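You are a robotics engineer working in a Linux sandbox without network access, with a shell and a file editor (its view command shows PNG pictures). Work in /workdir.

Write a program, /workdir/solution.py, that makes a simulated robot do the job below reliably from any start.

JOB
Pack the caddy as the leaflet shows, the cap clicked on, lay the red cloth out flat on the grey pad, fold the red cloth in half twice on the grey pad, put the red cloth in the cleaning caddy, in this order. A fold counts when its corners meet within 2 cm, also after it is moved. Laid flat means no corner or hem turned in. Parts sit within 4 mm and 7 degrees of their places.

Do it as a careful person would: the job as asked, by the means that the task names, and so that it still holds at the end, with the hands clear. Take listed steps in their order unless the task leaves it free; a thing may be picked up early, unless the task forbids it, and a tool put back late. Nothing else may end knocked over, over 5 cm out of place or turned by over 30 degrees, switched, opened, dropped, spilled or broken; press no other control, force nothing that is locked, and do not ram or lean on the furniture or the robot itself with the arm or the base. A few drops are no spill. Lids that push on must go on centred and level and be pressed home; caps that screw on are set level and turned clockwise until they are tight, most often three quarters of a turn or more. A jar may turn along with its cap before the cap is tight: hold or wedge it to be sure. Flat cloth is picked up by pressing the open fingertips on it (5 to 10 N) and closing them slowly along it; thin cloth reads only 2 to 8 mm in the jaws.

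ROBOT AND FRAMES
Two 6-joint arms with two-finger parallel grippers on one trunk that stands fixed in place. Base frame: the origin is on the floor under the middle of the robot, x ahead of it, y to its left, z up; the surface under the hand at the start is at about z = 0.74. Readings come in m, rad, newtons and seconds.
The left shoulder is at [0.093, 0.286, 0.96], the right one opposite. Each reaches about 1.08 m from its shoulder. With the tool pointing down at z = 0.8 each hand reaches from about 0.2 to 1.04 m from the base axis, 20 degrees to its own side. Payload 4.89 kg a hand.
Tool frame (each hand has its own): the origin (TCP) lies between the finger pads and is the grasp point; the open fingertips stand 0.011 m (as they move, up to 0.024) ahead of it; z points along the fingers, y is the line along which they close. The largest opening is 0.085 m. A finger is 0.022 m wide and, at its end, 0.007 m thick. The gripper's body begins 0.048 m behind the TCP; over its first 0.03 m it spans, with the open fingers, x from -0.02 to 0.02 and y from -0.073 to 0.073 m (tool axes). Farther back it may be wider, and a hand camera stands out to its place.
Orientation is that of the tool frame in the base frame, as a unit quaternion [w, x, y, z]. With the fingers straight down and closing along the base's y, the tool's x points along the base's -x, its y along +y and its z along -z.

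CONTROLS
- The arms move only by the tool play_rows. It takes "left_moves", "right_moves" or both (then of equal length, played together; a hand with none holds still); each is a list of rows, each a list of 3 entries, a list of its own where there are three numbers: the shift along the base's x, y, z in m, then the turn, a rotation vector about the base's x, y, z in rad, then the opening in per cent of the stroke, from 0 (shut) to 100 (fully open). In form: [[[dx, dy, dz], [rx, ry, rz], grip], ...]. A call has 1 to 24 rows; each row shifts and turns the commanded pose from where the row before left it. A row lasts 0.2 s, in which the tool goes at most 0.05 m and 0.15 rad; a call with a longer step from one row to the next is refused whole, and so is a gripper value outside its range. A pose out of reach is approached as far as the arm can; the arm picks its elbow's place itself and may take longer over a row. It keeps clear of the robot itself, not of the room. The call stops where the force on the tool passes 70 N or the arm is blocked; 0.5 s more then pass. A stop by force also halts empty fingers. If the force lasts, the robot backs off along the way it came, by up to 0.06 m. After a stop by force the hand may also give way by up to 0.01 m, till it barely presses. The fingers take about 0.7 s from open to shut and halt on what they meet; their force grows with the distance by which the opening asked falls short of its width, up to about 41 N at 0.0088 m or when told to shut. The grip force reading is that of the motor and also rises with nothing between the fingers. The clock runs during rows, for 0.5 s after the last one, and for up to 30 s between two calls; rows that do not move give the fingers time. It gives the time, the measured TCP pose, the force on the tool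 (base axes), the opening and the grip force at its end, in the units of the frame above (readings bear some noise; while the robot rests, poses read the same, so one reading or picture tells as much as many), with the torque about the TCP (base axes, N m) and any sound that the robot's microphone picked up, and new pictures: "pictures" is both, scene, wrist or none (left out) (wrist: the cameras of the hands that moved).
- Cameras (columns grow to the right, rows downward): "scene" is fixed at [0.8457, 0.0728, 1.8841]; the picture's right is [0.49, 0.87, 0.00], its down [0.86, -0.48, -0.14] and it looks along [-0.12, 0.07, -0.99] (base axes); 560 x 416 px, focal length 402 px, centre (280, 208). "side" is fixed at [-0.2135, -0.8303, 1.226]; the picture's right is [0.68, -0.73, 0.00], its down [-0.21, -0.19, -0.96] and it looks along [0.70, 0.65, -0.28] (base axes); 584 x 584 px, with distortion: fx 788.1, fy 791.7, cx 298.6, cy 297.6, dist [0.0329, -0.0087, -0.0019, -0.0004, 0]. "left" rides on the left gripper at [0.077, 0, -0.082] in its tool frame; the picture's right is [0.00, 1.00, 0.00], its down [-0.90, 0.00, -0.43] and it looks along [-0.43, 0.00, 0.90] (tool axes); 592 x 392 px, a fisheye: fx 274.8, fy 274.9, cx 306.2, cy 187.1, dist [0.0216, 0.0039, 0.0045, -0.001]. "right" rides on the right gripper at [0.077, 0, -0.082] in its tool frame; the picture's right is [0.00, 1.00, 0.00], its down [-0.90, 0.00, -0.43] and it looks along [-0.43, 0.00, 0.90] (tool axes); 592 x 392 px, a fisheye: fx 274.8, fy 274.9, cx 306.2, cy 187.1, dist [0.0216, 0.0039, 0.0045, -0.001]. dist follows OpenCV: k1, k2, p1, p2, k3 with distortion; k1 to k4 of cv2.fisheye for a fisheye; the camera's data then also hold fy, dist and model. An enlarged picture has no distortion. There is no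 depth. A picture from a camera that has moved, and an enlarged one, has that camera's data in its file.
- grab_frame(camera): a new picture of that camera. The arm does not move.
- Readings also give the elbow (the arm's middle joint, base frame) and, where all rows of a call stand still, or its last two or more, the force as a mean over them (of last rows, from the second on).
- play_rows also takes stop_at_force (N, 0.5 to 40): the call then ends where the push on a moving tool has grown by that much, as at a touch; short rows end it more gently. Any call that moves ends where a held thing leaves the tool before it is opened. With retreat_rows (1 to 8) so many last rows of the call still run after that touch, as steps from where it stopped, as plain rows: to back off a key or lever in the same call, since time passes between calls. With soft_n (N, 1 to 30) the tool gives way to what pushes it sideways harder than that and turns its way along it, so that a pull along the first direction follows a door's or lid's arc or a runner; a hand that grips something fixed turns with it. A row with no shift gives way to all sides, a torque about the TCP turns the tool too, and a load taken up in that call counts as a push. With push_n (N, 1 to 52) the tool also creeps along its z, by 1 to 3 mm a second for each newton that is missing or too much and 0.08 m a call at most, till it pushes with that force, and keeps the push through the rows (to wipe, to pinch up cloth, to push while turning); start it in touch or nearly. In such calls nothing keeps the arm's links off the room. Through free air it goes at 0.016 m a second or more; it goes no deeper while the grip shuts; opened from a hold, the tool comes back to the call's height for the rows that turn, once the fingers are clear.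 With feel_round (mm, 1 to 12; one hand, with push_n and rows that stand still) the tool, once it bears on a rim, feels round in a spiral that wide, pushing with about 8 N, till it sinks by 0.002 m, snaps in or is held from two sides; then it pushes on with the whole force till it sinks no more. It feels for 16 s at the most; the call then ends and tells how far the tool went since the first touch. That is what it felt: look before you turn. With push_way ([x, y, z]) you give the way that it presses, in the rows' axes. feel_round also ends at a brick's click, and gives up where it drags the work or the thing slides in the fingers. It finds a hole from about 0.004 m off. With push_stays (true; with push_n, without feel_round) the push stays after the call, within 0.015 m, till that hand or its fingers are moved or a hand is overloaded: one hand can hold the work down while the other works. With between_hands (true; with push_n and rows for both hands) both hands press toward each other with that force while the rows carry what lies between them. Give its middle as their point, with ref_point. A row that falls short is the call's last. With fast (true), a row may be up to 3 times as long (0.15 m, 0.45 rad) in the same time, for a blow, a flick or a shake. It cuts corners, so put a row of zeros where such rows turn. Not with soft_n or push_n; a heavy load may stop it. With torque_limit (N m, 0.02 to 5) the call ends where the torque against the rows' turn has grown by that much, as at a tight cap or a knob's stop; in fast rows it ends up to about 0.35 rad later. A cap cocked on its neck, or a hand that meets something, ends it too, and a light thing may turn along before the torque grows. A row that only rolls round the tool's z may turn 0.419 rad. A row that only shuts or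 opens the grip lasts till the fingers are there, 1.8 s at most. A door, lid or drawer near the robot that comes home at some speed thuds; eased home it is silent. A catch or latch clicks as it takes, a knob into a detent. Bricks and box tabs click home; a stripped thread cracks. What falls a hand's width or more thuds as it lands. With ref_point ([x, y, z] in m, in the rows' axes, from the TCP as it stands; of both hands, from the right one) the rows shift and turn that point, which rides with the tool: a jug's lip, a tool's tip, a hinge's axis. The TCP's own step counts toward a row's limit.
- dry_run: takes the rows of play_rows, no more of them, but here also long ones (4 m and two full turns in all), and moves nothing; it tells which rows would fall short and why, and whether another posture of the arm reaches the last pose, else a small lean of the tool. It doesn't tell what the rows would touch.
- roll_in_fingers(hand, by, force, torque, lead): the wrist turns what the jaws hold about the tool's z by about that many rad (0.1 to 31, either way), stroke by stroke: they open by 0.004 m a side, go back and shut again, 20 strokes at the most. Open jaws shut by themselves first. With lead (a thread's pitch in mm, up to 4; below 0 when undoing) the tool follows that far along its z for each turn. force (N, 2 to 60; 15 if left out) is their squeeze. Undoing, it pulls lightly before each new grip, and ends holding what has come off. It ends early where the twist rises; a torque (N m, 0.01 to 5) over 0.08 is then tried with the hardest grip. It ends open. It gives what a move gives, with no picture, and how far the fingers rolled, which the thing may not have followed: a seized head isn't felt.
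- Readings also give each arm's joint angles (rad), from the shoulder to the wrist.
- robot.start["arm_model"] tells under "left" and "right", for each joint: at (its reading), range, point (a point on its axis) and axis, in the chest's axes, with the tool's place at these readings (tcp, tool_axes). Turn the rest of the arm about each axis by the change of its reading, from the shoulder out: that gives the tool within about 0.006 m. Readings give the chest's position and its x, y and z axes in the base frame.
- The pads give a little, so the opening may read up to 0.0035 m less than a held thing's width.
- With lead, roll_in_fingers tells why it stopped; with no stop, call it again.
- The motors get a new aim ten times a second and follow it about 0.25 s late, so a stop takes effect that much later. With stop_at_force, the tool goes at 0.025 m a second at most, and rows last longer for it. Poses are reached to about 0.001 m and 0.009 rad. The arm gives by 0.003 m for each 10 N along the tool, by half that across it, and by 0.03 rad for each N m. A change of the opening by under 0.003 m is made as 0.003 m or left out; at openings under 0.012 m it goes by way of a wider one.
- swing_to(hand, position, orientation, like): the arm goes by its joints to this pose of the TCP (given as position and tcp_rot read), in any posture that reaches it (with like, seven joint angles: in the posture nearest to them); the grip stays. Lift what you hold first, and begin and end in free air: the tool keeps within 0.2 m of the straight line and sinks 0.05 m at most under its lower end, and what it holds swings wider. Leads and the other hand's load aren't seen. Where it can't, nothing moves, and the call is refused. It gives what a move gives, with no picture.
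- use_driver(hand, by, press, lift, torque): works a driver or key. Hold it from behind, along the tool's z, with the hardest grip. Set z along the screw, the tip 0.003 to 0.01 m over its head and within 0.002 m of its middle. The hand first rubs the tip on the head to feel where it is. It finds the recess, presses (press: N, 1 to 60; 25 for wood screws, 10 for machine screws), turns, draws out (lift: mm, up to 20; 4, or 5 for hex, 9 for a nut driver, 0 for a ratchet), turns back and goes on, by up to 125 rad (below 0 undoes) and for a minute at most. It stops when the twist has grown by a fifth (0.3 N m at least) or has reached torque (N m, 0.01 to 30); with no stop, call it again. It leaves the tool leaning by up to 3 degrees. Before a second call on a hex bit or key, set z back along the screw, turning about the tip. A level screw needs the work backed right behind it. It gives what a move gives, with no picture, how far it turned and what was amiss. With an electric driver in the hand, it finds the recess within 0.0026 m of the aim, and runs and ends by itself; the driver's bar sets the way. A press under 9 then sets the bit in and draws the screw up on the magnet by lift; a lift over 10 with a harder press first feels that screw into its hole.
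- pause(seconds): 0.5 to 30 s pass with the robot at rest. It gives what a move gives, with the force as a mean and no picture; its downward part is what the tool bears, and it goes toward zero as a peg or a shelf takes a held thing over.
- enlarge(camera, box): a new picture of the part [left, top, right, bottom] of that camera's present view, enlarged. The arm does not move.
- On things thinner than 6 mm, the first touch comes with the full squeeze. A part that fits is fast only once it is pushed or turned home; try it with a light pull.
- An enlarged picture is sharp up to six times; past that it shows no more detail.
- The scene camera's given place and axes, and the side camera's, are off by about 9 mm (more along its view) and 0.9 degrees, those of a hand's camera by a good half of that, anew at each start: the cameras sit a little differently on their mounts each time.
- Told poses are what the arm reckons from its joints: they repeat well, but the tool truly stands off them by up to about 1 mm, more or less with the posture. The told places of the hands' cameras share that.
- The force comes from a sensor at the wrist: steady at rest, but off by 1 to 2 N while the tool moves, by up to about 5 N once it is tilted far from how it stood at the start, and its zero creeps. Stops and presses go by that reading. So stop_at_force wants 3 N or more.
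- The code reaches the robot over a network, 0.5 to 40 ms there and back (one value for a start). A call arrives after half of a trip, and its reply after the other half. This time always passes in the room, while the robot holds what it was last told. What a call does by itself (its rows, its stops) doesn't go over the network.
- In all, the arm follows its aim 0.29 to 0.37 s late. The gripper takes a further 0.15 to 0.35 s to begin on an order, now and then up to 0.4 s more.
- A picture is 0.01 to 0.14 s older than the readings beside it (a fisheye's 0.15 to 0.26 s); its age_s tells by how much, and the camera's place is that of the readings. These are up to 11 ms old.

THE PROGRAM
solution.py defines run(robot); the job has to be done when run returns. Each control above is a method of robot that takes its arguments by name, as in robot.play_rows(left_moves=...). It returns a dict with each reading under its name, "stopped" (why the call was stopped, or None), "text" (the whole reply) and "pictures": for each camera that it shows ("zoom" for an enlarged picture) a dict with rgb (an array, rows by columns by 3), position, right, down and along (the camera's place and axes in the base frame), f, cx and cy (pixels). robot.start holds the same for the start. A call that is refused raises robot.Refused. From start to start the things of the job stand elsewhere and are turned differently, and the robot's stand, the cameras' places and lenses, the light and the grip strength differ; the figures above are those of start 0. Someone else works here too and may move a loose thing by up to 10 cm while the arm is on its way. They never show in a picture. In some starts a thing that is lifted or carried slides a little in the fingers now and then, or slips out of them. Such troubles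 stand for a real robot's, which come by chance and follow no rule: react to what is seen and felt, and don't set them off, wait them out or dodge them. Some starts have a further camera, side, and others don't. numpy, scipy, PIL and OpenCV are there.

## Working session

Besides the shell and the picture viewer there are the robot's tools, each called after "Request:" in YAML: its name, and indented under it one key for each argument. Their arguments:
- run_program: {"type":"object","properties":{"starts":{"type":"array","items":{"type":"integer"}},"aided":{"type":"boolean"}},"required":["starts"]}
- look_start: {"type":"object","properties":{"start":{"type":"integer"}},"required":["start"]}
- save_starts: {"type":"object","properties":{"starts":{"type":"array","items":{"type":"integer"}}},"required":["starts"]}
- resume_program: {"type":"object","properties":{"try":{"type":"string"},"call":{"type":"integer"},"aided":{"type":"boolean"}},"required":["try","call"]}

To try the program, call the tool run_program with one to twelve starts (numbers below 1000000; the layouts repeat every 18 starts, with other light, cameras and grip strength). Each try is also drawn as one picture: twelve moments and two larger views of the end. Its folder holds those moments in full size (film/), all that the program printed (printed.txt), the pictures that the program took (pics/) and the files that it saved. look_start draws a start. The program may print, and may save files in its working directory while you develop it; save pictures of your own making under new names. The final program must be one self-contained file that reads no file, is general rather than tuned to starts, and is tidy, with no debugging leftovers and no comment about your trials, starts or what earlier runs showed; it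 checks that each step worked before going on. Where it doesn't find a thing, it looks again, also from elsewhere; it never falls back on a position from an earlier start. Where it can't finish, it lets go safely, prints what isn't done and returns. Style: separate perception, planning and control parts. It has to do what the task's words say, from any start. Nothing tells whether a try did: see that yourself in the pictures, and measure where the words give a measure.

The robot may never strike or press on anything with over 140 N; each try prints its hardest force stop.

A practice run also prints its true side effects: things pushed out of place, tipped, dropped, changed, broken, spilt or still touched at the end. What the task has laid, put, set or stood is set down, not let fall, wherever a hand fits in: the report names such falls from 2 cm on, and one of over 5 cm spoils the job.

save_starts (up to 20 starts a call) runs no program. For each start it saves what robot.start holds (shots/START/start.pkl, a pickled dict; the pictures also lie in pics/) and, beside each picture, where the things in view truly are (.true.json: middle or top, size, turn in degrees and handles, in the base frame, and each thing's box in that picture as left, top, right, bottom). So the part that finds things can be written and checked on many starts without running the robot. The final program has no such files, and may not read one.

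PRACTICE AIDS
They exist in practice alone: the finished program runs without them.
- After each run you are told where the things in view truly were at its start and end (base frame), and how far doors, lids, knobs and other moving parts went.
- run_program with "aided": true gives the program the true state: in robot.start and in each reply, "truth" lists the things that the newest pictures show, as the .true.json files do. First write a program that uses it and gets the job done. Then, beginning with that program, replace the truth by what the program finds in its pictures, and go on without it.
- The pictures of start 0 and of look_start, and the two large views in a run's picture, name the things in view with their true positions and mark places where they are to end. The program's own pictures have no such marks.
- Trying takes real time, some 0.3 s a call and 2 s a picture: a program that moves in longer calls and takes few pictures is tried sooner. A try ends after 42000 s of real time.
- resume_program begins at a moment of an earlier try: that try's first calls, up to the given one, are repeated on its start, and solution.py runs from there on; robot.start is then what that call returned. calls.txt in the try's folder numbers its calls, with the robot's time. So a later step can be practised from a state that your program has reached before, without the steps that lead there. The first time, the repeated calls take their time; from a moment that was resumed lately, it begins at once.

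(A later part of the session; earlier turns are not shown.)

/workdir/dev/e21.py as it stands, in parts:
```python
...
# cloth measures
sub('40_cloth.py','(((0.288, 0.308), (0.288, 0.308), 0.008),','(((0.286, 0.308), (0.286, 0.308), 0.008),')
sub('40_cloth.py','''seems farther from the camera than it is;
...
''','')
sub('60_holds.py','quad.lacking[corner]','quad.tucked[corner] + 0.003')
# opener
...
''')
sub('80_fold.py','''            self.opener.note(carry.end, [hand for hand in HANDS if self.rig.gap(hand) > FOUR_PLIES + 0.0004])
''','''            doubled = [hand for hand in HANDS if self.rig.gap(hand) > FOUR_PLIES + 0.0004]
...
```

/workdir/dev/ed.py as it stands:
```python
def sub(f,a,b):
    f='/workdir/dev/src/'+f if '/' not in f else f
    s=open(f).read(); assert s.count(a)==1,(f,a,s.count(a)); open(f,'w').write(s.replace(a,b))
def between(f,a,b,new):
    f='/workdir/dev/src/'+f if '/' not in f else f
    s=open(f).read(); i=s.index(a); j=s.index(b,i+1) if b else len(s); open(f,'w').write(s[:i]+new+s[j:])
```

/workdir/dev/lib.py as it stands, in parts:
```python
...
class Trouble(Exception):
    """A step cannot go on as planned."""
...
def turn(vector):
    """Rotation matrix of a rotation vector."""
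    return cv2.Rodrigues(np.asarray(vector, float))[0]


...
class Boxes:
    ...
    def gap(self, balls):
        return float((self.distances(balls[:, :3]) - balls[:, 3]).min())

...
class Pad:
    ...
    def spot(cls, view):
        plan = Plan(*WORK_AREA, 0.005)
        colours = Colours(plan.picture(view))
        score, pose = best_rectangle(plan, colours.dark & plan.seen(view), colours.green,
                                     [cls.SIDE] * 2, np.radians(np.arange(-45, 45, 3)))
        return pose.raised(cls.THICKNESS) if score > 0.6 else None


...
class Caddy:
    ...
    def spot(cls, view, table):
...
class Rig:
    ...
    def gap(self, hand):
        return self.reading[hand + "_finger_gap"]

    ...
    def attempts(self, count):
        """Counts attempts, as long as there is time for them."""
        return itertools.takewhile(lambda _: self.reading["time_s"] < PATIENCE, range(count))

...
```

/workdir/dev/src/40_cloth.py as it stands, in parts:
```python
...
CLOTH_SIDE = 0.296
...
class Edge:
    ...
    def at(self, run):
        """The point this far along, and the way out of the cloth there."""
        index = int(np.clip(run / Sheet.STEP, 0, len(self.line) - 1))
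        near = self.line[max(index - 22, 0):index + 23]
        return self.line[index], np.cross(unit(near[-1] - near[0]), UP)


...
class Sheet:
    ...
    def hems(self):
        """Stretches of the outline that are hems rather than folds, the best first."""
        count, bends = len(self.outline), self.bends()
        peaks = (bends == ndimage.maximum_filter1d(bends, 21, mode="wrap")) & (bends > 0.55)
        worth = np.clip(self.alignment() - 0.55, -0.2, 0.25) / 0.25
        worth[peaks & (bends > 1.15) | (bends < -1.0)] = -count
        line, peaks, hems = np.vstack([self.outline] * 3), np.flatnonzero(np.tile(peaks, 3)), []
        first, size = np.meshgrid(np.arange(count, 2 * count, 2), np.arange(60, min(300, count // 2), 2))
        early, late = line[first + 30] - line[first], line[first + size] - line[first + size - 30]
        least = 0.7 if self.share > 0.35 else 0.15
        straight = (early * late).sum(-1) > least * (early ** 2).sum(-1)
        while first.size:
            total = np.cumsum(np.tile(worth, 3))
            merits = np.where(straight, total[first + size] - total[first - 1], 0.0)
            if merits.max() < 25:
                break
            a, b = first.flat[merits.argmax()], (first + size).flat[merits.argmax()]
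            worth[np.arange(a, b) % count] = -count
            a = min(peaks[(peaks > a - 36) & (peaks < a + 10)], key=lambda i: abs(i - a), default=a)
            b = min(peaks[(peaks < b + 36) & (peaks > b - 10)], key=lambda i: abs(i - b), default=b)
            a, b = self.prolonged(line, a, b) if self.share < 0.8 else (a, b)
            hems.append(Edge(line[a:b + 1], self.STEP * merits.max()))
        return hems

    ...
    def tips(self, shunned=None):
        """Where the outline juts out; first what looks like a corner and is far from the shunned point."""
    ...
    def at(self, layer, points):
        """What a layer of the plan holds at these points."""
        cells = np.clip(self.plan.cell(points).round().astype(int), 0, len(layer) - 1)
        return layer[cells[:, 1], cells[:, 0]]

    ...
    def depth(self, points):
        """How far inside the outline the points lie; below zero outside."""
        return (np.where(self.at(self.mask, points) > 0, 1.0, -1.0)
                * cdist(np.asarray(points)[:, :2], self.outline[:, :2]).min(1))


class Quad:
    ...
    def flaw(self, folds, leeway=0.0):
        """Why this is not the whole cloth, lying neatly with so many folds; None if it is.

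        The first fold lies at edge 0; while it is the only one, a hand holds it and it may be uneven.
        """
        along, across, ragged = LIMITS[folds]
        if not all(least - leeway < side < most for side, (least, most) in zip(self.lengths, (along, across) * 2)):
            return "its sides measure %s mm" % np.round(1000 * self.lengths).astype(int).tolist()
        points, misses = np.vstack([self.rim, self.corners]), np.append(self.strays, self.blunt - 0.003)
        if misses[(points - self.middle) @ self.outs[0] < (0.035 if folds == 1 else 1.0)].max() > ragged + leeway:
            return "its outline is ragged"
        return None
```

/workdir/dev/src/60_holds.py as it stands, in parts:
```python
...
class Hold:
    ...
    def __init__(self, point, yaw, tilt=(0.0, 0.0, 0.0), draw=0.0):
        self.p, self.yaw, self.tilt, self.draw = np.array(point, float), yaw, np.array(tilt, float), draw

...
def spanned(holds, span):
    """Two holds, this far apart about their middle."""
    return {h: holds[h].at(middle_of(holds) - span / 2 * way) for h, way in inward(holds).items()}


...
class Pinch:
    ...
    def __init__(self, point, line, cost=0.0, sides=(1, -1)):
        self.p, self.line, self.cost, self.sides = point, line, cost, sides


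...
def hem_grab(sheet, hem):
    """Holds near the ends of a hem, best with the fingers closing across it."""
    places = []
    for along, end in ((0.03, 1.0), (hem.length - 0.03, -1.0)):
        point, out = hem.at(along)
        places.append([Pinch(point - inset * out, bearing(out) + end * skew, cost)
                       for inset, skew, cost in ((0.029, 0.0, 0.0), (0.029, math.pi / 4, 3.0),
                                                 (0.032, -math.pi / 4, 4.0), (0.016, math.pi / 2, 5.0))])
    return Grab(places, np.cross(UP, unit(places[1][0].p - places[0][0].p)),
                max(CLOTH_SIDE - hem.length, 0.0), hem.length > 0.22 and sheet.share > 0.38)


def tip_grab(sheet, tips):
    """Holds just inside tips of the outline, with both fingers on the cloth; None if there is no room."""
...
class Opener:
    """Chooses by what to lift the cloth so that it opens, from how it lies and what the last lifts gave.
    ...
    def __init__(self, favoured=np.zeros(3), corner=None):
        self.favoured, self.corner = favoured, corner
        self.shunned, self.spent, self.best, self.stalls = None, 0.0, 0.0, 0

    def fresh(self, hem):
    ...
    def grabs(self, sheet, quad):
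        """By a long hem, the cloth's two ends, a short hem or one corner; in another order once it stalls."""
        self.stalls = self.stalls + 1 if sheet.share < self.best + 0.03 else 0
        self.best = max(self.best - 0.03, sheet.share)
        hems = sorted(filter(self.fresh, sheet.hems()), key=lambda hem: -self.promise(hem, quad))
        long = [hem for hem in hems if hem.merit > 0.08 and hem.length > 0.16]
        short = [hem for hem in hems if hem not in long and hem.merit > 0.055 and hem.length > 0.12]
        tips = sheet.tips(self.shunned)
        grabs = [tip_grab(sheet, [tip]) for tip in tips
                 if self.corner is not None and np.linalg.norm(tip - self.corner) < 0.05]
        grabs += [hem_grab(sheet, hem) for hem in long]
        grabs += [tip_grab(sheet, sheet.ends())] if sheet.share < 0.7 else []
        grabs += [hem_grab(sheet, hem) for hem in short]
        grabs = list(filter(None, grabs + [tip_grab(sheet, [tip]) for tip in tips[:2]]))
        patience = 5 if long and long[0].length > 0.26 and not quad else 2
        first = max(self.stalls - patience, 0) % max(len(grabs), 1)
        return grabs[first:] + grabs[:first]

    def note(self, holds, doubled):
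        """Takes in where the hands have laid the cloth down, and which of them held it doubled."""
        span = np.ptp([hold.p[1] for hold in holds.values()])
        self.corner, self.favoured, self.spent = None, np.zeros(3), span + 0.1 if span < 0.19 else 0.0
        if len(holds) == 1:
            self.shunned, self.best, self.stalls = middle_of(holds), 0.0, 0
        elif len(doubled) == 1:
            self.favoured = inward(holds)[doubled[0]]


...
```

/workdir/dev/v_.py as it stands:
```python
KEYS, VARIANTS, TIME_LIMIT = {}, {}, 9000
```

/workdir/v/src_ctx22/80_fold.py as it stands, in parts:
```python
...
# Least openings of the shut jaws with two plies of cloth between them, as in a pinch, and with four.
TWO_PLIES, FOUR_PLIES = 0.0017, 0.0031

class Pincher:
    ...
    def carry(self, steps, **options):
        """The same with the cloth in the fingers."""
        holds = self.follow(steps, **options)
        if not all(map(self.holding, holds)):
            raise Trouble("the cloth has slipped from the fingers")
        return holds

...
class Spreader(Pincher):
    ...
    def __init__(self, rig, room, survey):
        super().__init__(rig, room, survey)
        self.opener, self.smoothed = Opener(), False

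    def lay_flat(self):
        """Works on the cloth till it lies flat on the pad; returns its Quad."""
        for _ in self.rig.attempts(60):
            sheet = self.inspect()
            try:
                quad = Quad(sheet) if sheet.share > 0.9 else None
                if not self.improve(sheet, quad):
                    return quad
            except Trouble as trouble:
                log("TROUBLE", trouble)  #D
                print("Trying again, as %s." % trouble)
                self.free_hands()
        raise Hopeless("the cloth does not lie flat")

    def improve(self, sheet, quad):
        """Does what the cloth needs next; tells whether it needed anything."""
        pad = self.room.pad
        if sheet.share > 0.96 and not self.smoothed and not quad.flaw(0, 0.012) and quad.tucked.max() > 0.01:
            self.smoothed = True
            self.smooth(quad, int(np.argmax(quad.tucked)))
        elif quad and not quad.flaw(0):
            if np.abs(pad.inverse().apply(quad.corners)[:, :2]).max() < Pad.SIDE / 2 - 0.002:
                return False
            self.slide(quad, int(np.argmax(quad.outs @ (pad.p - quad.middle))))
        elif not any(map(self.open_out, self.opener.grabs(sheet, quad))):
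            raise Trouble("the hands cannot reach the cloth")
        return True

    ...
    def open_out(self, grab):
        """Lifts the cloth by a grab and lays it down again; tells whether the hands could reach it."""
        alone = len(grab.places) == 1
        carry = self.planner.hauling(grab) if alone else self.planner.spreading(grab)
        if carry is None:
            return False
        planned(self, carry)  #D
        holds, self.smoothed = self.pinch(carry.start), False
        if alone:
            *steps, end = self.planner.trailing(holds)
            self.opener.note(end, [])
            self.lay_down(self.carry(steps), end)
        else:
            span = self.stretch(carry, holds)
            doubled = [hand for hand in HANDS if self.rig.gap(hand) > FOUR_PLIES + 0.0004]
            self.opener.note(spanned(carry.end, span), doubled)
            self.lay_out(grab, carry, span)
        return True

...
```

```bash
cd /workdir/dev; python3 - <<'E'
from ed import *
sub('40_cloth.py','''        points, misses = np.vstack([self.rim''','''        if not folds and self.sheet.share < 0.989 - 4 * leeway:
            return "it is rucked"
        points, misses = np.vstack([self.rim''')
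sub('80_fold.py','TWO_PLIES, FOUR_PLIES = 0.0017, 0.0031','TWO_PLIES, FOUR_PLIES = 0.0017, 0.0034')
sub('80_fold.py','self.rig.gap(hand) > FOUR_PLIES + 0.0004]','self.rig.gap(hand) > FOUR_PLIES]')
sub('80_fold.py','''        self.opener, self.smoothed = Opener(), False

''','''        self.opener, self.smoothed, self.near_misses = Opener(), False, 0

''')
sub('80_fold.py','''        for _ in self.rig.attempts(60):
            sheet''','''        self.near_misses = 0
        for _ in self.rig.attempts(60):
            sheet''')
sub('80_fold.py','''        """Does what the cloth needs next; tells whether it needed anything."""
        pad = self.room.pad
''','''        """Does what the cloth needs next; tells whether it needed anything.

        Cloth that keeps measuring all but flat is given a little leeway, as the camera may be to blame.
        """
        pad, leeway = self.room.pad, 0.001 * min(self.near_misses // 3, 3)
''')
sub('80_fold.py','elif quad and not quad.flaw(0):','elif quad and not quad.flaw(0, leeway):')
sub('80_fold.py','''        elif not any(map(self.open_out, self.opener.grabs(sheet, quad))):
            raise Trouble("the hands cannot reach the cloth")
''','''        elif any(map(self.open_out, self.opener.grabs(sheet, quad))):
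            self.near_misses += sheet.share > 0.96
        else:
            raise Trouble("the hands cannot reach the cloth")
''')
sub('60_holds.py','''    for along, end in ((0.03, 1.0), (hem.length - 0.03, -1.0)):
        point, out = hem.at(along)
''','''    for start, end in ((0.0, 1.0), (hem.length, -1.0)):
        spots = [hem.at(start + end * run) for run in (0.03, 0.04, 0.05)]
        point, out = next((spot for spot in spots if sheet.depth([spot[0] - 0.05 * spot[1]])[0] > 0.0), spots[-1])
''')
sub('60_holds.py','''        self.shunned, self.spent, self.best, self.stalls = None, 0.0, 0.0, 0
''','''        self.shunned, self.spent, self.by_ends = None, 0.0, False
        self.best, self.stalls, self.changes = 0.0, 0, 0
''')
sub('60_holds.py','''        """By a long hem, the cloth's two ends, a short hem or one corner; in another order once it stalls."""
        self.stalls = self.stalls + 1 if sheet.share < self.best + 0.03 else 0
        self.best = max(self.best - 0.03, sheet.share)
''','''        """By a long hem, the cloth's two ends, a short hem or one corner."""
''')
sub('60_holds.py','''if sheet.share < 0.7 else []''','''if sheet.share < (0.4 if self.by_ends else 0.7) else []''')
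between('60_holds.py','''        grabs = list(filter(None, grabs + [tip_grab''','''    def note(''','''        grabs = list(filter(None, grabs + [tip_grab(sheet, [tip]) for tip in tips[:2]]))
        first = self.change(sheet.share, len(grabs))
        return grabs[first:] + grabs[:first]

    def change(self, share, count):
        """Which of so many grabs comes first: the best, but after three lifts without gain another one in turn."""
        self.stalls = self.stalls + 1 if share < self.best + 0.03 else 0
        self.best = max(self.best, share)
        if self.stalls < 3 or count < 2:
            return 0
        self.best, self.stalls, self.changes = 0.0, 0, self.changes + 1
        return 1 + (self.changes - 1) % (count - 1)

''')
sub('60_holds.py','''    def note(self, holds, doubled):
        """Takes in where the hands have laid the cloth down, and which of them held it doubled."""
''','''    def note(self, grab, holds, doubled):
        """Takes in where the hands have laid the cloth down by a grab, and which of them held it doubled."""
''')
sub('60_holds.py','''span + 0.1 if span < 0.19 else 0.0
''','''span + 0.1 if span < 0.19 else 0.0
        self.by_ends = len(holds) == 2 and grab.unseen is None
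''')
E
grep -n "unseen" src/*.py; grep -n "opener.note" src/*.py; sed -n '/^class Opener/,/^class Carry/p' src/60_holds.py
```

```text
src/60_holds.py:104:    The cloth lies toward body from them; unseen is how much of the held hem may lie beyond them unseen.
src/60_holds.py:108:    def __init__(self, places, body=None, unseen=0.0, drape=False):
src/60_holds.py:109:        self.places, self.body, self.unseen, self.drape = places, body, unseen, drape
src/60_holds.py:187:        self.by_ends = len(holds) == 2 and grab.unseen is None
src/60_holds.py:283:        goal = pad.apply([-0.13 - min(grab.unseen / 4, 0.025), 0.005 + min(grab.unseen / 2, 0.055), 0.002])
src/80_fold.py:210:        hang = 0.252 + min(grab.unseen / 3, 0.06)
src/80_fold.py:185:            self.opener.note(end, [])
src/80_fold.py:190:            self.opener.note(spanned(carry.end, span), doubled)
class Opener:
    """Chooses by what to lift the cloth so that it opens, from how it lies and what the last lifts gave.

    Hems that face the favoured way come first; a corner that is known to lie on top comes before all.
    """

    def __init__(self, favoured=np.zeros(3), corner=None):
        self.favoured, self.corner = favoured, corner
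        self.shunned, self.spent, self.by_ends = None, 0.0, False
        self.best, self.stalls, self.changes = 0.0, 0, 0

    def fresh(self, hem):
        """Whether this is more than the piece of hem by which the cloth has just been laid."""
        return hem.length > self.spent or hem.at(hem.length / 2)[1][0] > -0.8

    def promise(self, hem, quad):
        """Of cloth that is all but flat, and so has a quad, the hems at its bluntest corners promise most."""
        if quad:
            return np.square(quad.blunt) @ (cdist(quad.corners, hem.line).min(1) < 0.09)
        return hem.merit + 0.6 * hem.length + 0.11 * hem.at(hem.length / 2)[1] @ self.favoured

    def grabs(self, sheet, quad):
        """By a long hem, the cloth's two ends, a short hem or one corner."""
        hems = sorted(filter(self.fresh, sheet.hems()), key=lambda hem: -self.promise(hem, quad))
        long = [hem for hem in hems if hem.merit > 0.08 and hem.length > 0.16]
        short = [hem for hem in hems if hem not in long and hem.merit > 0.055 and hem.length > 0.12]
        tips = sheet.tips(self.shunned)
        grabs = [tip_grab(sheet, [tip]) for tip in tips
                 if self.corner is not None and np.linalg.norm(tip - self.corner) < 0.05]
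        grabs += [hem_grab(sheet, hem) for hem in long]
        grabs += [tip_grab(sheet, sheet.ends())] if sheet.share < (0.4 if self.by_ends else 0.7) else []
        grabs += [hem_grab(sheet, hem) for hem in short]
        grabs = list(filter(None, grabs + [tip_grab(sheet, [tip]) for tip in tips[:2]]))
        first = self.change(sheet.share, len(grabs))
        return grabs[first:] + grabs[:first]

    def change(self, share, count):
        """Which of so many grabs comes first: the best, but after three lifts without gain another one in turn."""
        self.stalls = self.stalls + 1 if share < self.best + 0.03 else 0
        self.best = max(self.best, share)
        if self.stalls < 3 or count < 2:
            return 0
        self.best, self.stalls, self.changes = 0.0, 0, self.changes + 1
        return 1 + (self.changes - 1) % (count - 1)

    def note(self, grab, holds, doubled):
        """Takes in where the hands have laid the cloth down by a grab, and which of them held it doubled."""
        span = np.ptp([hold.p[1] for hold in holds.values()])
        self.corner, self.favoured, self.spent = None, np.zeros(3), span + 0.1 if span < 0.19 else 0.0
        self.by_ends = len(holds) == 2 and grab.unseen is None
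        if len(holds) == 1:
            self.shunned, self.best, self.stalls = middle_of(holds), 0.0, 0
        elif len(doubled) == 1:
            self.favoured = inward(holds)[doubled[0]]


class Carry:
```

```bash
cd /workdir/dev; python3 - <<'E'
from ed import *
sub('60_holds.py','''    def __init__(self, places, body=None, unseen=0.0, drape=False):
        self.places, self.body, self.unseen, self.drape = places, body, unseen, drape
''','''    def __init__(self, places, body, hem=None, drape=False):
        self.places, self.body, self.hem, self.drape = places, body, hem, drape
        self.unseen = max(CLOTH_SIDE - hem.length, 0.0) if hem else 0.0
''')
sub('60_holds.py','''places[0][0].p)),
                max(CLOTH_SIDE - hem.length, 0.0), hem.length > 0.22''','''places[0][0].p)), hem,
                hem.length > 0.22''')
sub('60_holds.py','len(holds) == 2 and grab.unseen is None','len(holds) == 2 and not grab.hem')
sub('60_holds.py','self.change(sheet.share, len(grabs))','self.change(sheet.share, len(long if quad else grabs))')
sub('80_fold.py','self.opener.note(end, [])','self.opener.note(grab, end, [])')
sub('80_fold.py','self.opener.note(spanned(carry.end, span), doubled)','self.opener.note(grab, spanned(carry.end, span), doubled)')
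E
python3 var.py '{}' 9000; python3 build.py dbg.py v_.py; python3 t14.py 0.1 0.5 2; (time python3 fake2.py 0 1 4 5 7 9 10 11 14 17) 2>&1 | tail -60
```

```text
3445 lines
0 [0.78  0.015 0.744] left ok 113 s
1 [ 0.78  -0.135  0.744] right ok 117 s
4 [0.78  0.015 0.744] left ok 113 s
5 [ 0.83  -0.085  0.744] right ok 118 s
7 [0.78  0.015 0.744] left ok 113 s
9 [ 0.78  -0.035  0.744] right ok 117 s
10 [0.78  0.015 0.744] left ok 113 s
11 [0.78  0.065 0.744] left ok 114 s
14 [0.78  0.065 0.744] left ok 114 s
17 [ 0.83  -0.035  0.744] right ok 117 s

real	0m20.764s
user	0m20.719s
sys	0m0.108s
```

View /workdir/v/a.png

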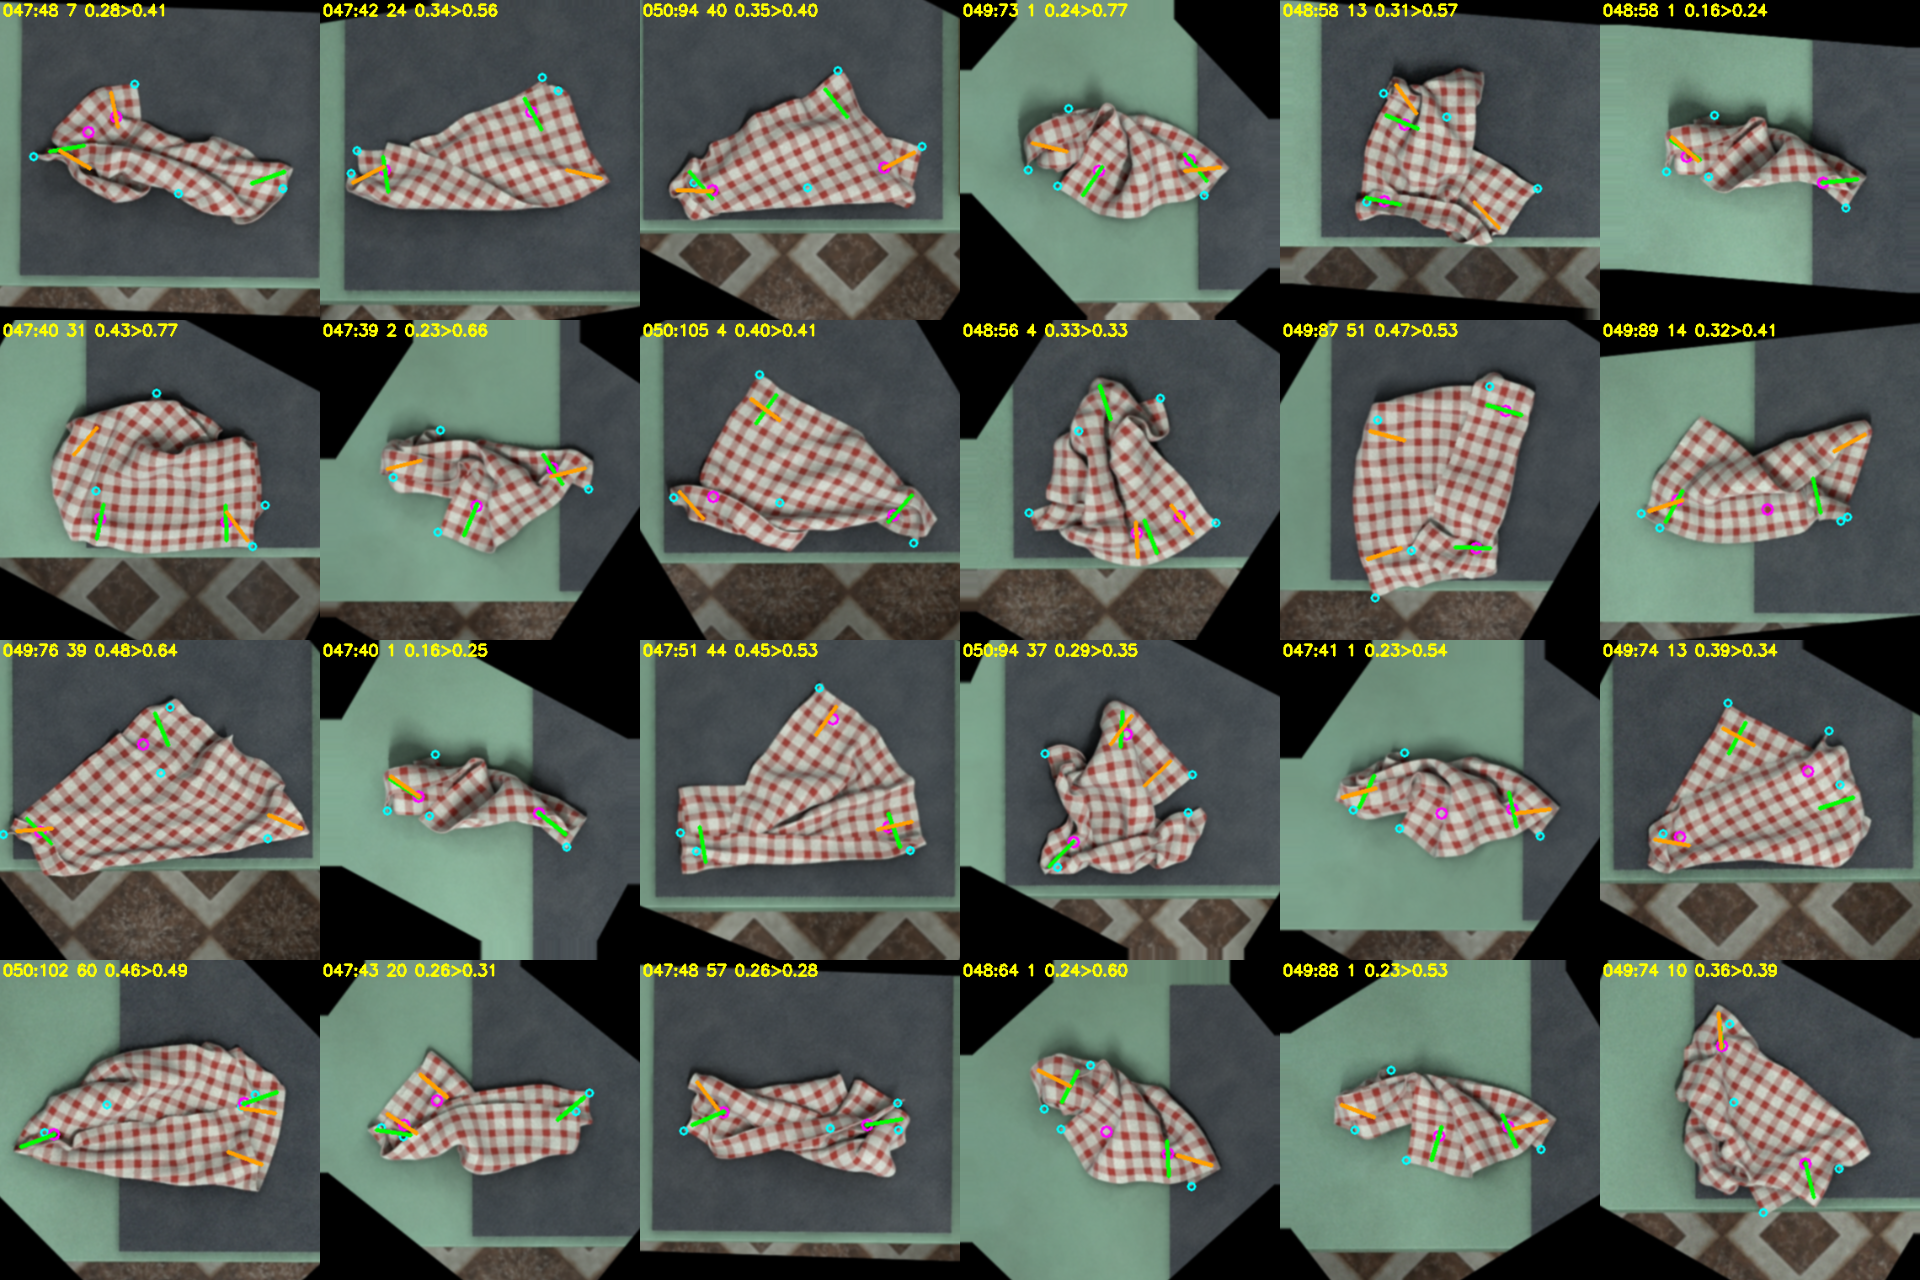

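```bash
cd /workdir/dev; python3 - <<'E'
from ed import *
sub('40_cloth.py','if self.share < 0.8 else (a, b)','if 0.3 < self.share < 0.8 else (a, b)')
E
python3 build.py final; python3 undef.py clean.py; grep -n "truth\|open(\|pickle\|#D" ../solution.py; awk 'length>120' ../solution.py | wc -l; grep -hv '#D$' src/00_head.py src/72_survey.py
```

```text
3234 lines
unused local model in fit_pose
unused local c in lambda
unused local pose in misses
unused local corrections in misses
unused local pose in spot
unused local pose in boxes
unused local angles in lathe
unused local pose in boxes
unused local eye in first_hits
unused local rays in first_hits
unused local count in colour_blobs
unused local view in reconsider
unused local doubt in reconsider
unused local count in segment
unused local run in evenly
unused local x in hand_balls
unused local without in part_boxes
unused local margin in route
unused local point in first_transfer
unused local shift in shifted
unused local span in spanned
unused local t in course
unused local start in hem_grab
unused local end in hem_grab
unused local point in hem_grab
unused local out in hem_grab
unused local inside in tip_grab
unused local back in hanging
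unused local height in hanging
unused local angle in leaning
unused local motion in sliding
unused local side in sliding
unused local yaw in sliding
unused local hold in scooping
unused local first in staged
unused local wide in staged
unused local last in staged
unused local narrow in staged
unused local motion in steered
unused local shifts in steered
unused local i in steered
unused local t in wringing
unused local chest in __init__
unused local rows in grip
unused local tips in in_hand
unused local view in check_seat
unused local rise in gather
unused local hold in gather
unused local depth in drag
unused local sunk in shove
unused globals []
unused attrs ['blue', 'red']
unknown attrs ['Refused', 'enlarge', 'equations', 'grab_frame', 'neighbors', 'pause', 'play_rows', 'simplices']
long lines 0
0
"""Pack the cleaning caddy, then spread, fold and stow the red cloth."""

import copy
import functools
import heapq
import itertools
import math

import cv2
import numpy as np
from scipy import ndimage
from scipy.spatial import ConvexHull
from scipy.spatial.distance import cdist
from scipy.spatial.transform import Rotation

HANDS = ("left", "right")
SIDES = {"left": 1.0, "right": -1.0}
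STROKE = 0.085
UP = np.array([0.0, 0.0, 1.0])


class Trouble(Exception):
    """A step cannot go on as planned."""


class Stopped(Trouble):
    """The robot ended a motion early."""


class Hopeless(Exception):
    """A step cannot be done, and trying again would not help."""
# ======================================================================================
# Control: looking
# ======================================================================================

class Survey:
    """Takes pictures, and keeps the room up to date with what they show."""

    def __init__(self, rig, room):
        self.rig, self.room = rig, room
        self.views = {part: [] for part in PARTS}
        self.phantoms = []
        self.cap_known = False

    def begin(self):
        """Finds the pad and the table, and from the pad's outline how each camera sits on its mount."""
        rig, room = self.rig, self.room
        rig.move(PARKING)
        scene = rig.look("scene")
        room.pad = seen = Pad.spot(scene) or self.search_pad()
        room.leaflet = spot_leaflet(scene, room.pad)
        for _ in range(2):
            views = self.pad_views("left") + self.pad_views("right")
            guess = next(filter(None, map(Pad.spot, views)), room.pad)
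            room.pad, shares = calibrate(guess, views, 0.05, 0.01)
            if np.median(shares) > 0.6:
                break
        room.pad = calibrate(self.touch_pad(), views, 0.005)[0]
        rig.park()
        aim_camera(scene, seen.p, room.pad.p)
        calibrate(room.pad, [rig.zoom("scene", room.pad.p, 0.56)], 1e-5)
        room.outline = spot_table(scene, room.pad)
        runs = np.arange(Pad.SIDE / 2, 0.4, 0.002)
        room.brink = runs[within(room.outline, room.pad.apply(np.outer(runs, [-1, 0, 0])))].max(initial=runs[0])
        self.touch_brink()

    def search_pad(self):
        """Looks for the pad again, then with each hand's camera from high up."""
        rig = self.rig
        pad = Pad.spot(rig.look("scene"))
        for hand in HANDS:
            if pad is None:
                rig.move({hand: Pose([0.55, 0.12 * SIDES[hand], 1.15], tool_axes())})
                pad = Pad.spot(rig.look(hand))
                rig.move({hand: PARKING[hand]})
        if pad is None:
            raise Hopeless("the grey pad is not to be seen")
        return pad

    def touch_brink(self):
        """Feels with the side of the shut fingers just where the table ends."""
        rig, room = self.rig, self.room
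        ahead = room.pad.R[:, 0]
        tool = Pose(room.pad.apply([-room.brink - 0.011, -0.05, finger_reach(0.0) - 0.018]),
                    tool_axes(bearing(ahead)))
        rig.travel("right", tool.shifted(-0.04 * ahead), 0.0)
        touched = (rig.move({"right": tool.shifted(-0.008 * ahead)}, step=0.005, stop_at_force=4.0)
                   or rig.move({"right": tool.shifted(0.012 * ahead)}, step=0.001, stop_at_force=3.0))
        if touched:
            room.brink -= (rig.pose("right").p - tool.p) @ ahead
        rig.move({"right": tool.shifted(-0.04 * ahead)})

    def touch_pad(self):
        """The pad's pose, with its height as the shut fingertips feel it."""
        rig, pad = self.rig, self.room.pad
        tool = Pose(pad.apply([-0.08, -0.06, finger_reach(0.0)]), tool_axes())
        rig.travel("right", tool.raised(0.04), 0.0)
        touched = (rig.move({"right": tool.raised(0.006)}, step=0.005, stop_at_force=4.0)
                   or rig.move({"right": tool.raised(-0.008)}, step=0.001, stop_at_force=3.0))
        height = rig.pose("right").p[2] - tool.p[2]
        rig.move({"right": tool.raised(0.04)})
        return pad.raised(height) if touched and abs(height) < 0.006 else pad

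    def pad_views(self, hand):
        """Views of the pad from all round, taken with one hand."""
        rig, side, views = self.rig, SIDES[hand], []
        rig.park(other_hand(hand))
        for yaws, leans in (((0.0,), (0.45,)), ((-1.5 * side, -1.2 * side), (-0.2, 0.0, 0.2)),
                            ((0.0,), (-0.1, 0.1)), ((1.5 * side, 1.2 * side), (-0.2, 0.0, 0.2)),
                            ((2.6 * side, 2.2 * side), (-0.5, -0.7))):
            pose = plan_look(rig.arms[hand], rig.cameras[hand].mount, self.room.pad.p, 0.38,
                             self.room, yaws, leans)
            if pose:
                rig.travel(hand, pose)
                views.append(rig.look(hand))
        return views

    def screened(self, view, without=None):
        return view.behind(self.room.boxes(without, cloth=False))

    def overview(self):
        """Finds the caddy, the leaflet, the loose parts and the cloth with the scene camera."""
        rig, room = self.rig, self.room
        rig.park()
        scene = rig.look("scene")
        room.leaflet = spot_leaflet(scene, room.pad)
        guesses = list(filter(None, [Caddy.spot(scene, room.table), room.caddy])) or [self.search_caddy()]
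        zooms, fits = [rig.zoom("scene", guesses[0].raised(Caddy.HEIGHT).p, 0.42)], []
        for room.caddy in guesses:
            fits.append(Caddy.refine(room.caddy, [zooms[0].behind(room.part_boxes())], 0.01))
        room.caddy = max(fits, key=lambda fit: fit[1])[0]
        earlier, room.loose = room.loose, {}
        for part in (BOTTLE, ERASER, BRUSH, CAP):
            if part in room.packed:
                continue
            hints = [scene.on_level(middle, room.table + 0.02)
                     for middle in colour_blobs(self.screened(scene), part.key, room.outline)[:3]]
            best = FAIR_FIT
            for hint in ([earlier[part].p] if part in earlier else []) + hints:
                view = next((z for z in zooms if z.frames(hint, 75)), None)
                if view is None:
                    view = rig.zoom("scene", hint, 0.42)
                    zooms.append(view)
                best = max(best, self.spot(part, view, best))
                if best > SURE_FIT:
                    break
        room.heap = spot_heap(scene.behind(room.part_boxes()), room.table, room.outline)

    def sweep(self, near):
        """Yields slanting views of the whole table, taken with the hands from a point outward and from two sides."""
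        pad = self.room.pad
        grid = pad.apply(brick((-0.08, 0.14), (-0.55, -0.3, 0.0, 0.3, 0.55), (0.0,)))
        points = [at_height(near, pad.p[2])] + sorted(grid, key=lambda point: np.linalg.norm(point - near))
        for yaws, point in itertools.product(((0.0, 0.6, -0.6), (1.3, -1.3)), points):
            hand = HANDS[int(point[1] < pad.p[1])]
            if self.peer(hand, point, 0.36, yaws=yaws, leans=(0.3, 0.45, 0.15, 0.0)):
                yield self.rig.zoom(hand, point, 0.42)

    def search_caddy(self):
        """Looks for the caddy with the hands' cameras."""
        for view in self.sweep(self.room.pad.p):
            caddy = Caddy.spot(self.rig.look(view.camera.name), self.room.table)
            if caddy:
                self.rig.park()
                return caddy
        raise Hopeless("the caddy is not to be seen")

    def cloth(self):
        """Finds the caddy and the cloth, and takes the cloth's shape; with a hand's camera if need be."""
        room = self.room
        self.overview()
        for view in itertools.chain([None], self.sweep(room.pad.p)):
            if view:
                room.heap = spot_heap(view.behind(room.part_boxes()), room.table, room.outline)
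            if room.heap:
                middle = at_height(room.heap.pose.p, room.level_at(room.heap.pose.p) + 0.002)
                size = max(2 * np.linalg.norm(room.heap.half[:2]) + 0.06, 0.3)
                sheet = self.cloth_round(middle, size, view.camera.name if view else "scene")
                if sheet.share:
                    return sheet
        raise Hopeless("the cloth is not to be seen")

    def cloth_round(self, middle, size, camera="scene"):
        """The cloth as an enlarged view of this size shows it round a point."""
        view = self.rig.zoom(camera, middle, size).behind(self.room.part_boxes() + [self.room.leaflet])
        return Sheet(view, middle, size + 0.04, self.room.outline)

    def spot(self, part, view, least):
        """Seeks a part in a view and notes its pose if the fit passes least; returns the fit, or zero."""
        view = self.screened(view, part)
        pose, score = spot_part(part, view, self.room.outline, self.room.level_at, phantoms=self.phantoms)
        if score > least:
            self.room.loose[part], self.views[part] = pose, [view]
            self.cap_known &= part is not CAP
        return score if score > least else 0.0

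    def distrust(self, part):
        """Forgets where a part was seen, and is wary of that place for the next few looks."""
        self.phantoms = self.phantoms[-1:] + [self.room.loose.pop(part).p]

    def peer(self, hand, point, distance, **choices):
        """Takes the hand's camera to where it looks at the point; tells whether it could."""
        rig = self.rig
        pose = plan_look(rig.arms[hand], rig.cameras[hand].mount, point, distance, self.room, **choices)
        if pose:
            rig.park(other_hand(hand))
            rig.travel(hand, pose, STROKE)
        return pose is not None

    def find(self, part, near):
        """Looks for a part from above, in its seat, in the caddy, and from a point on all over the table."""
        room = self.room
        self.overview()
        seen = room.loose.get(part)
        if seen is None or np.linalg.norm((seen.p - room.seat(part).p)[:2]) < 0.03:
            self.check_seat(part)
        if room.loose.get(part) is seen and (seen is None or room.in_caddy(seen.p, 0.015)):
            self.check_tray(part)
        if part not in room.loose and not any(self.spot(part, view, GOOD_FIT) for view in self.sweep(near)):
            raise Hopeless("the %s is not to be seen" % part.name)

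    def check_tray(self, part):
        """Seeks a part that has fallen into the caddy or onto its walls, from above and then from aside."""
        rig, room = self.rig, self.room
        rig.park()
        view = rig.zoom("scene", room.caddy.p, 0.42).behind(room.part_boxes(part) + [room.leaflet])
        pose, score = max((spot_part(model, view, room.outline, lambda _: room.table + height, PROPPED)
                           for model in ([part, FELT] if part is ERASER else [part])
                           for height in (Caddy.FLOOR, Caddy.WALL_HEIGHT)), key=lambda fit: fit[1])
        if score > FAIR_FIT and self.peer("right", pose.p, 0.24, leans=np.arange(0.2, 0.9, 0.1)):
            views = [view, self.close_up("right", part, pose)]
            pose, score = refine_part(part, pose, views, PROPPED, WIDE_REACHES)
            if score > FAIR_FIT + 0.05:
                room.loose[part], self.views[part] = pose, views

    def close_up(self, hand, part, pose):
        return self.screened(self.rig.zoom(hand, pose.p, 1.1 * part.size.max() + 0.05), part)

    def check_loose(self, hand, part):
        """Takes a close look at a loose part, and finds it anew if it has been moved."""
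        room = self.room
        view = self.close_up(hand, part, room.loose[part])
        pose, score = reconsider(part, refine_part(part, room.loose[part], [view]), view)
        unmoved = np.linalg.norm(pose.p - room.loose[part].p) < 0.004
        if score > GOOD_FIT:
            self.views[part] = self.views[part][-2:] + [view] if unmoved else [view]
            room.loose[part] = refine_part(part, pose, self.views[part], reaches=(0.004, 0.003))[0]
            return room.loose[part]
        propped, score = refine_part(part, pose, self.views[part][-2:] + [view], PROPPED, WIDE_REACHES)
        if not self.spot(part, self.rig.zoom(hand, pose.p, 0.4), max(score, SURE_FIT) - 0.04):
            if score < GOOD_FIT:
                self.distrust(part)
                raise Trouble("the %s is not where it was seen" % part.name)
            room.loose[part], self.views[part] = propped, self.views[part] + [view]
        return room.loose[part]

    def in_hand(self, hand):
        """The held part's pose in the tool's frame as the hand's camera shows it; None if it does not."""
        tool, (part, held) = self.rig.pose(hand), self.rig.loads[hand]
        view = self.close_up(hand, part, tool @ held).seen_from(tool)
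        tips = Pose([0.0, 0.0, finger_reach(self.rig.gap(hand))])
        guesses = [tips @ Pose(np.zeros(3), turn([0.0, pivot, 0.0])) @ tips.inverse() @ held
                   for pivot in (0.0, 0.15, -0.15)]
        pose, share = max((fit_pose(part, guess, [view], GRIPPED, (0.008, 0.004, 0.002, 0.001))
                           for guess in guesses), key=lambda fit: fit[1])
        return pose if share > 0.35 else None

    def check_cap(self):
        """Looks at an end of the loose cap, to tell its open end from its top."""
        rig, room = self.rig, self.room
        cap = room.loose[CAP]
        for hand in sorted(HANDS, key=lambda h: np.linalg.norm(cap.p - rig.arms[h].base)):
            endwise = wrap(bearing(cap.R[:, 2]) - rig.arms[hand].outward(cap.p), math.pi)
            choices = {} if abs(cap.R[2, 2]) > 0.7 else dict(
                yaws=endwise + np.array([0.0, 0.5, -0.5, 0.8, -0.8]), leans=(0.35, 0.6))
            if self.peer(hand, cap.p, 0.22, **choices):
                cap = self.check_loose(hand, CAP)
                view = self.views[CAP][-1]
                seen = refine_part(CAP, cap, [view], reaches=(0.003, 0.0015))[0]
                facing = cap.R[:, 2] @ unit(view.pose.p - cap.p)
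                if abs(facing) > 0.3:
                    if (hollowness(view, seen) > 0.2) == (facing > 0):
                        room.loose[CAP] = Pose(cap.p, cap.R * [1, -1, -1])
                    self.cap_known = True
                    return

    def check_caddy(self, hand, point):
        """Takes a close look at the caddy round a point; returns how far that point has moved."""
        rig, room = self.rig, self.room
        part, held = rig.loads[hand] or (None, None)
        screens = room.part_boxes(part) + (part.boxes(rig.pose(hand) @ held) if part else [])
        before = room.caddy
        pose, share = Caddy.refine(before, [rig.zoom(hand, point, 0.3).behind(screens)])
        if share < FAIR_FIT:
            wide = rig.look(hand).behind(screens)
            guesses = [before, Caddy.spot(rig.look("scene"), room.table), Caddy.spot(wide, room.table)]
            pose, share = max((Caddy.refine(guess, [wide], 0.02) for guess in guesses if guess),
                              key=lambda fit: fit[1])
            if share < 0.4:
                raise Trouble("the caddy is not where it was seen")
        room.caddy = pose
        return np.linalg.norm((pose @ before.inverse()).apply(point) - point)

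    def track_caddy(self, screen):
        """Looks at the caddy past the hands and a screen."""
        rig, room = self.rig, self.room
        before, screens = room.caddy, room.part_boxes() + [screen]
        pose, share = Caddy.refine(before, [rig.zoom("scene", before.p, 0.42).behind(screens)], 0.01)
        if share < FAIR_FIT:
            guess = Caddy.spot(rig.look("scene"), room.table) or before
            pose, share = Caddy.refine(guess, [rig.zoom("scene", guess.p, 0.42).behind([screen])], 0.02)
        if share > FAIR_FIT:
            room.caddy = pose

    def check_seat(self, part):
        """Looks at a part's place; a part that is seen there counts as loose at that pose."""
        room = self.room
        elsewhere, room.loose[part] = room.loose.get(part), room.seat(part).raised(0.01)
        reached = self.peer("right", room.seat(part).p, 0.24, leans=np.arange(0.2, 0.9, 0.1))
        del room.loose[part]
        if not reached:
            raise Trouble("the caddy is out of reach")
        self.check_caddy("right", room.seat(part).p)
        seat = room.seat(part)
        view = self.close_up("right", part, seat)
        fits = [refine_part(part, seat.raised(height), [view], (0.001, 0.001, 0.004, 0.03, 0.03, 0.05),
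                            (0.006, 0.004, 0.002)) for height in (0.0, 0.01, 0.02)]
        pose, score = max(fits, key=lambda fit: fit[1] - 4.0 * abs(fit[0].p[2] - seat.p[2]))
        if score > 0.45:
            room.loose[part], self.views[part] = pose, []
        elif elsewhere:
            room.loose[part] = elsewhere
```

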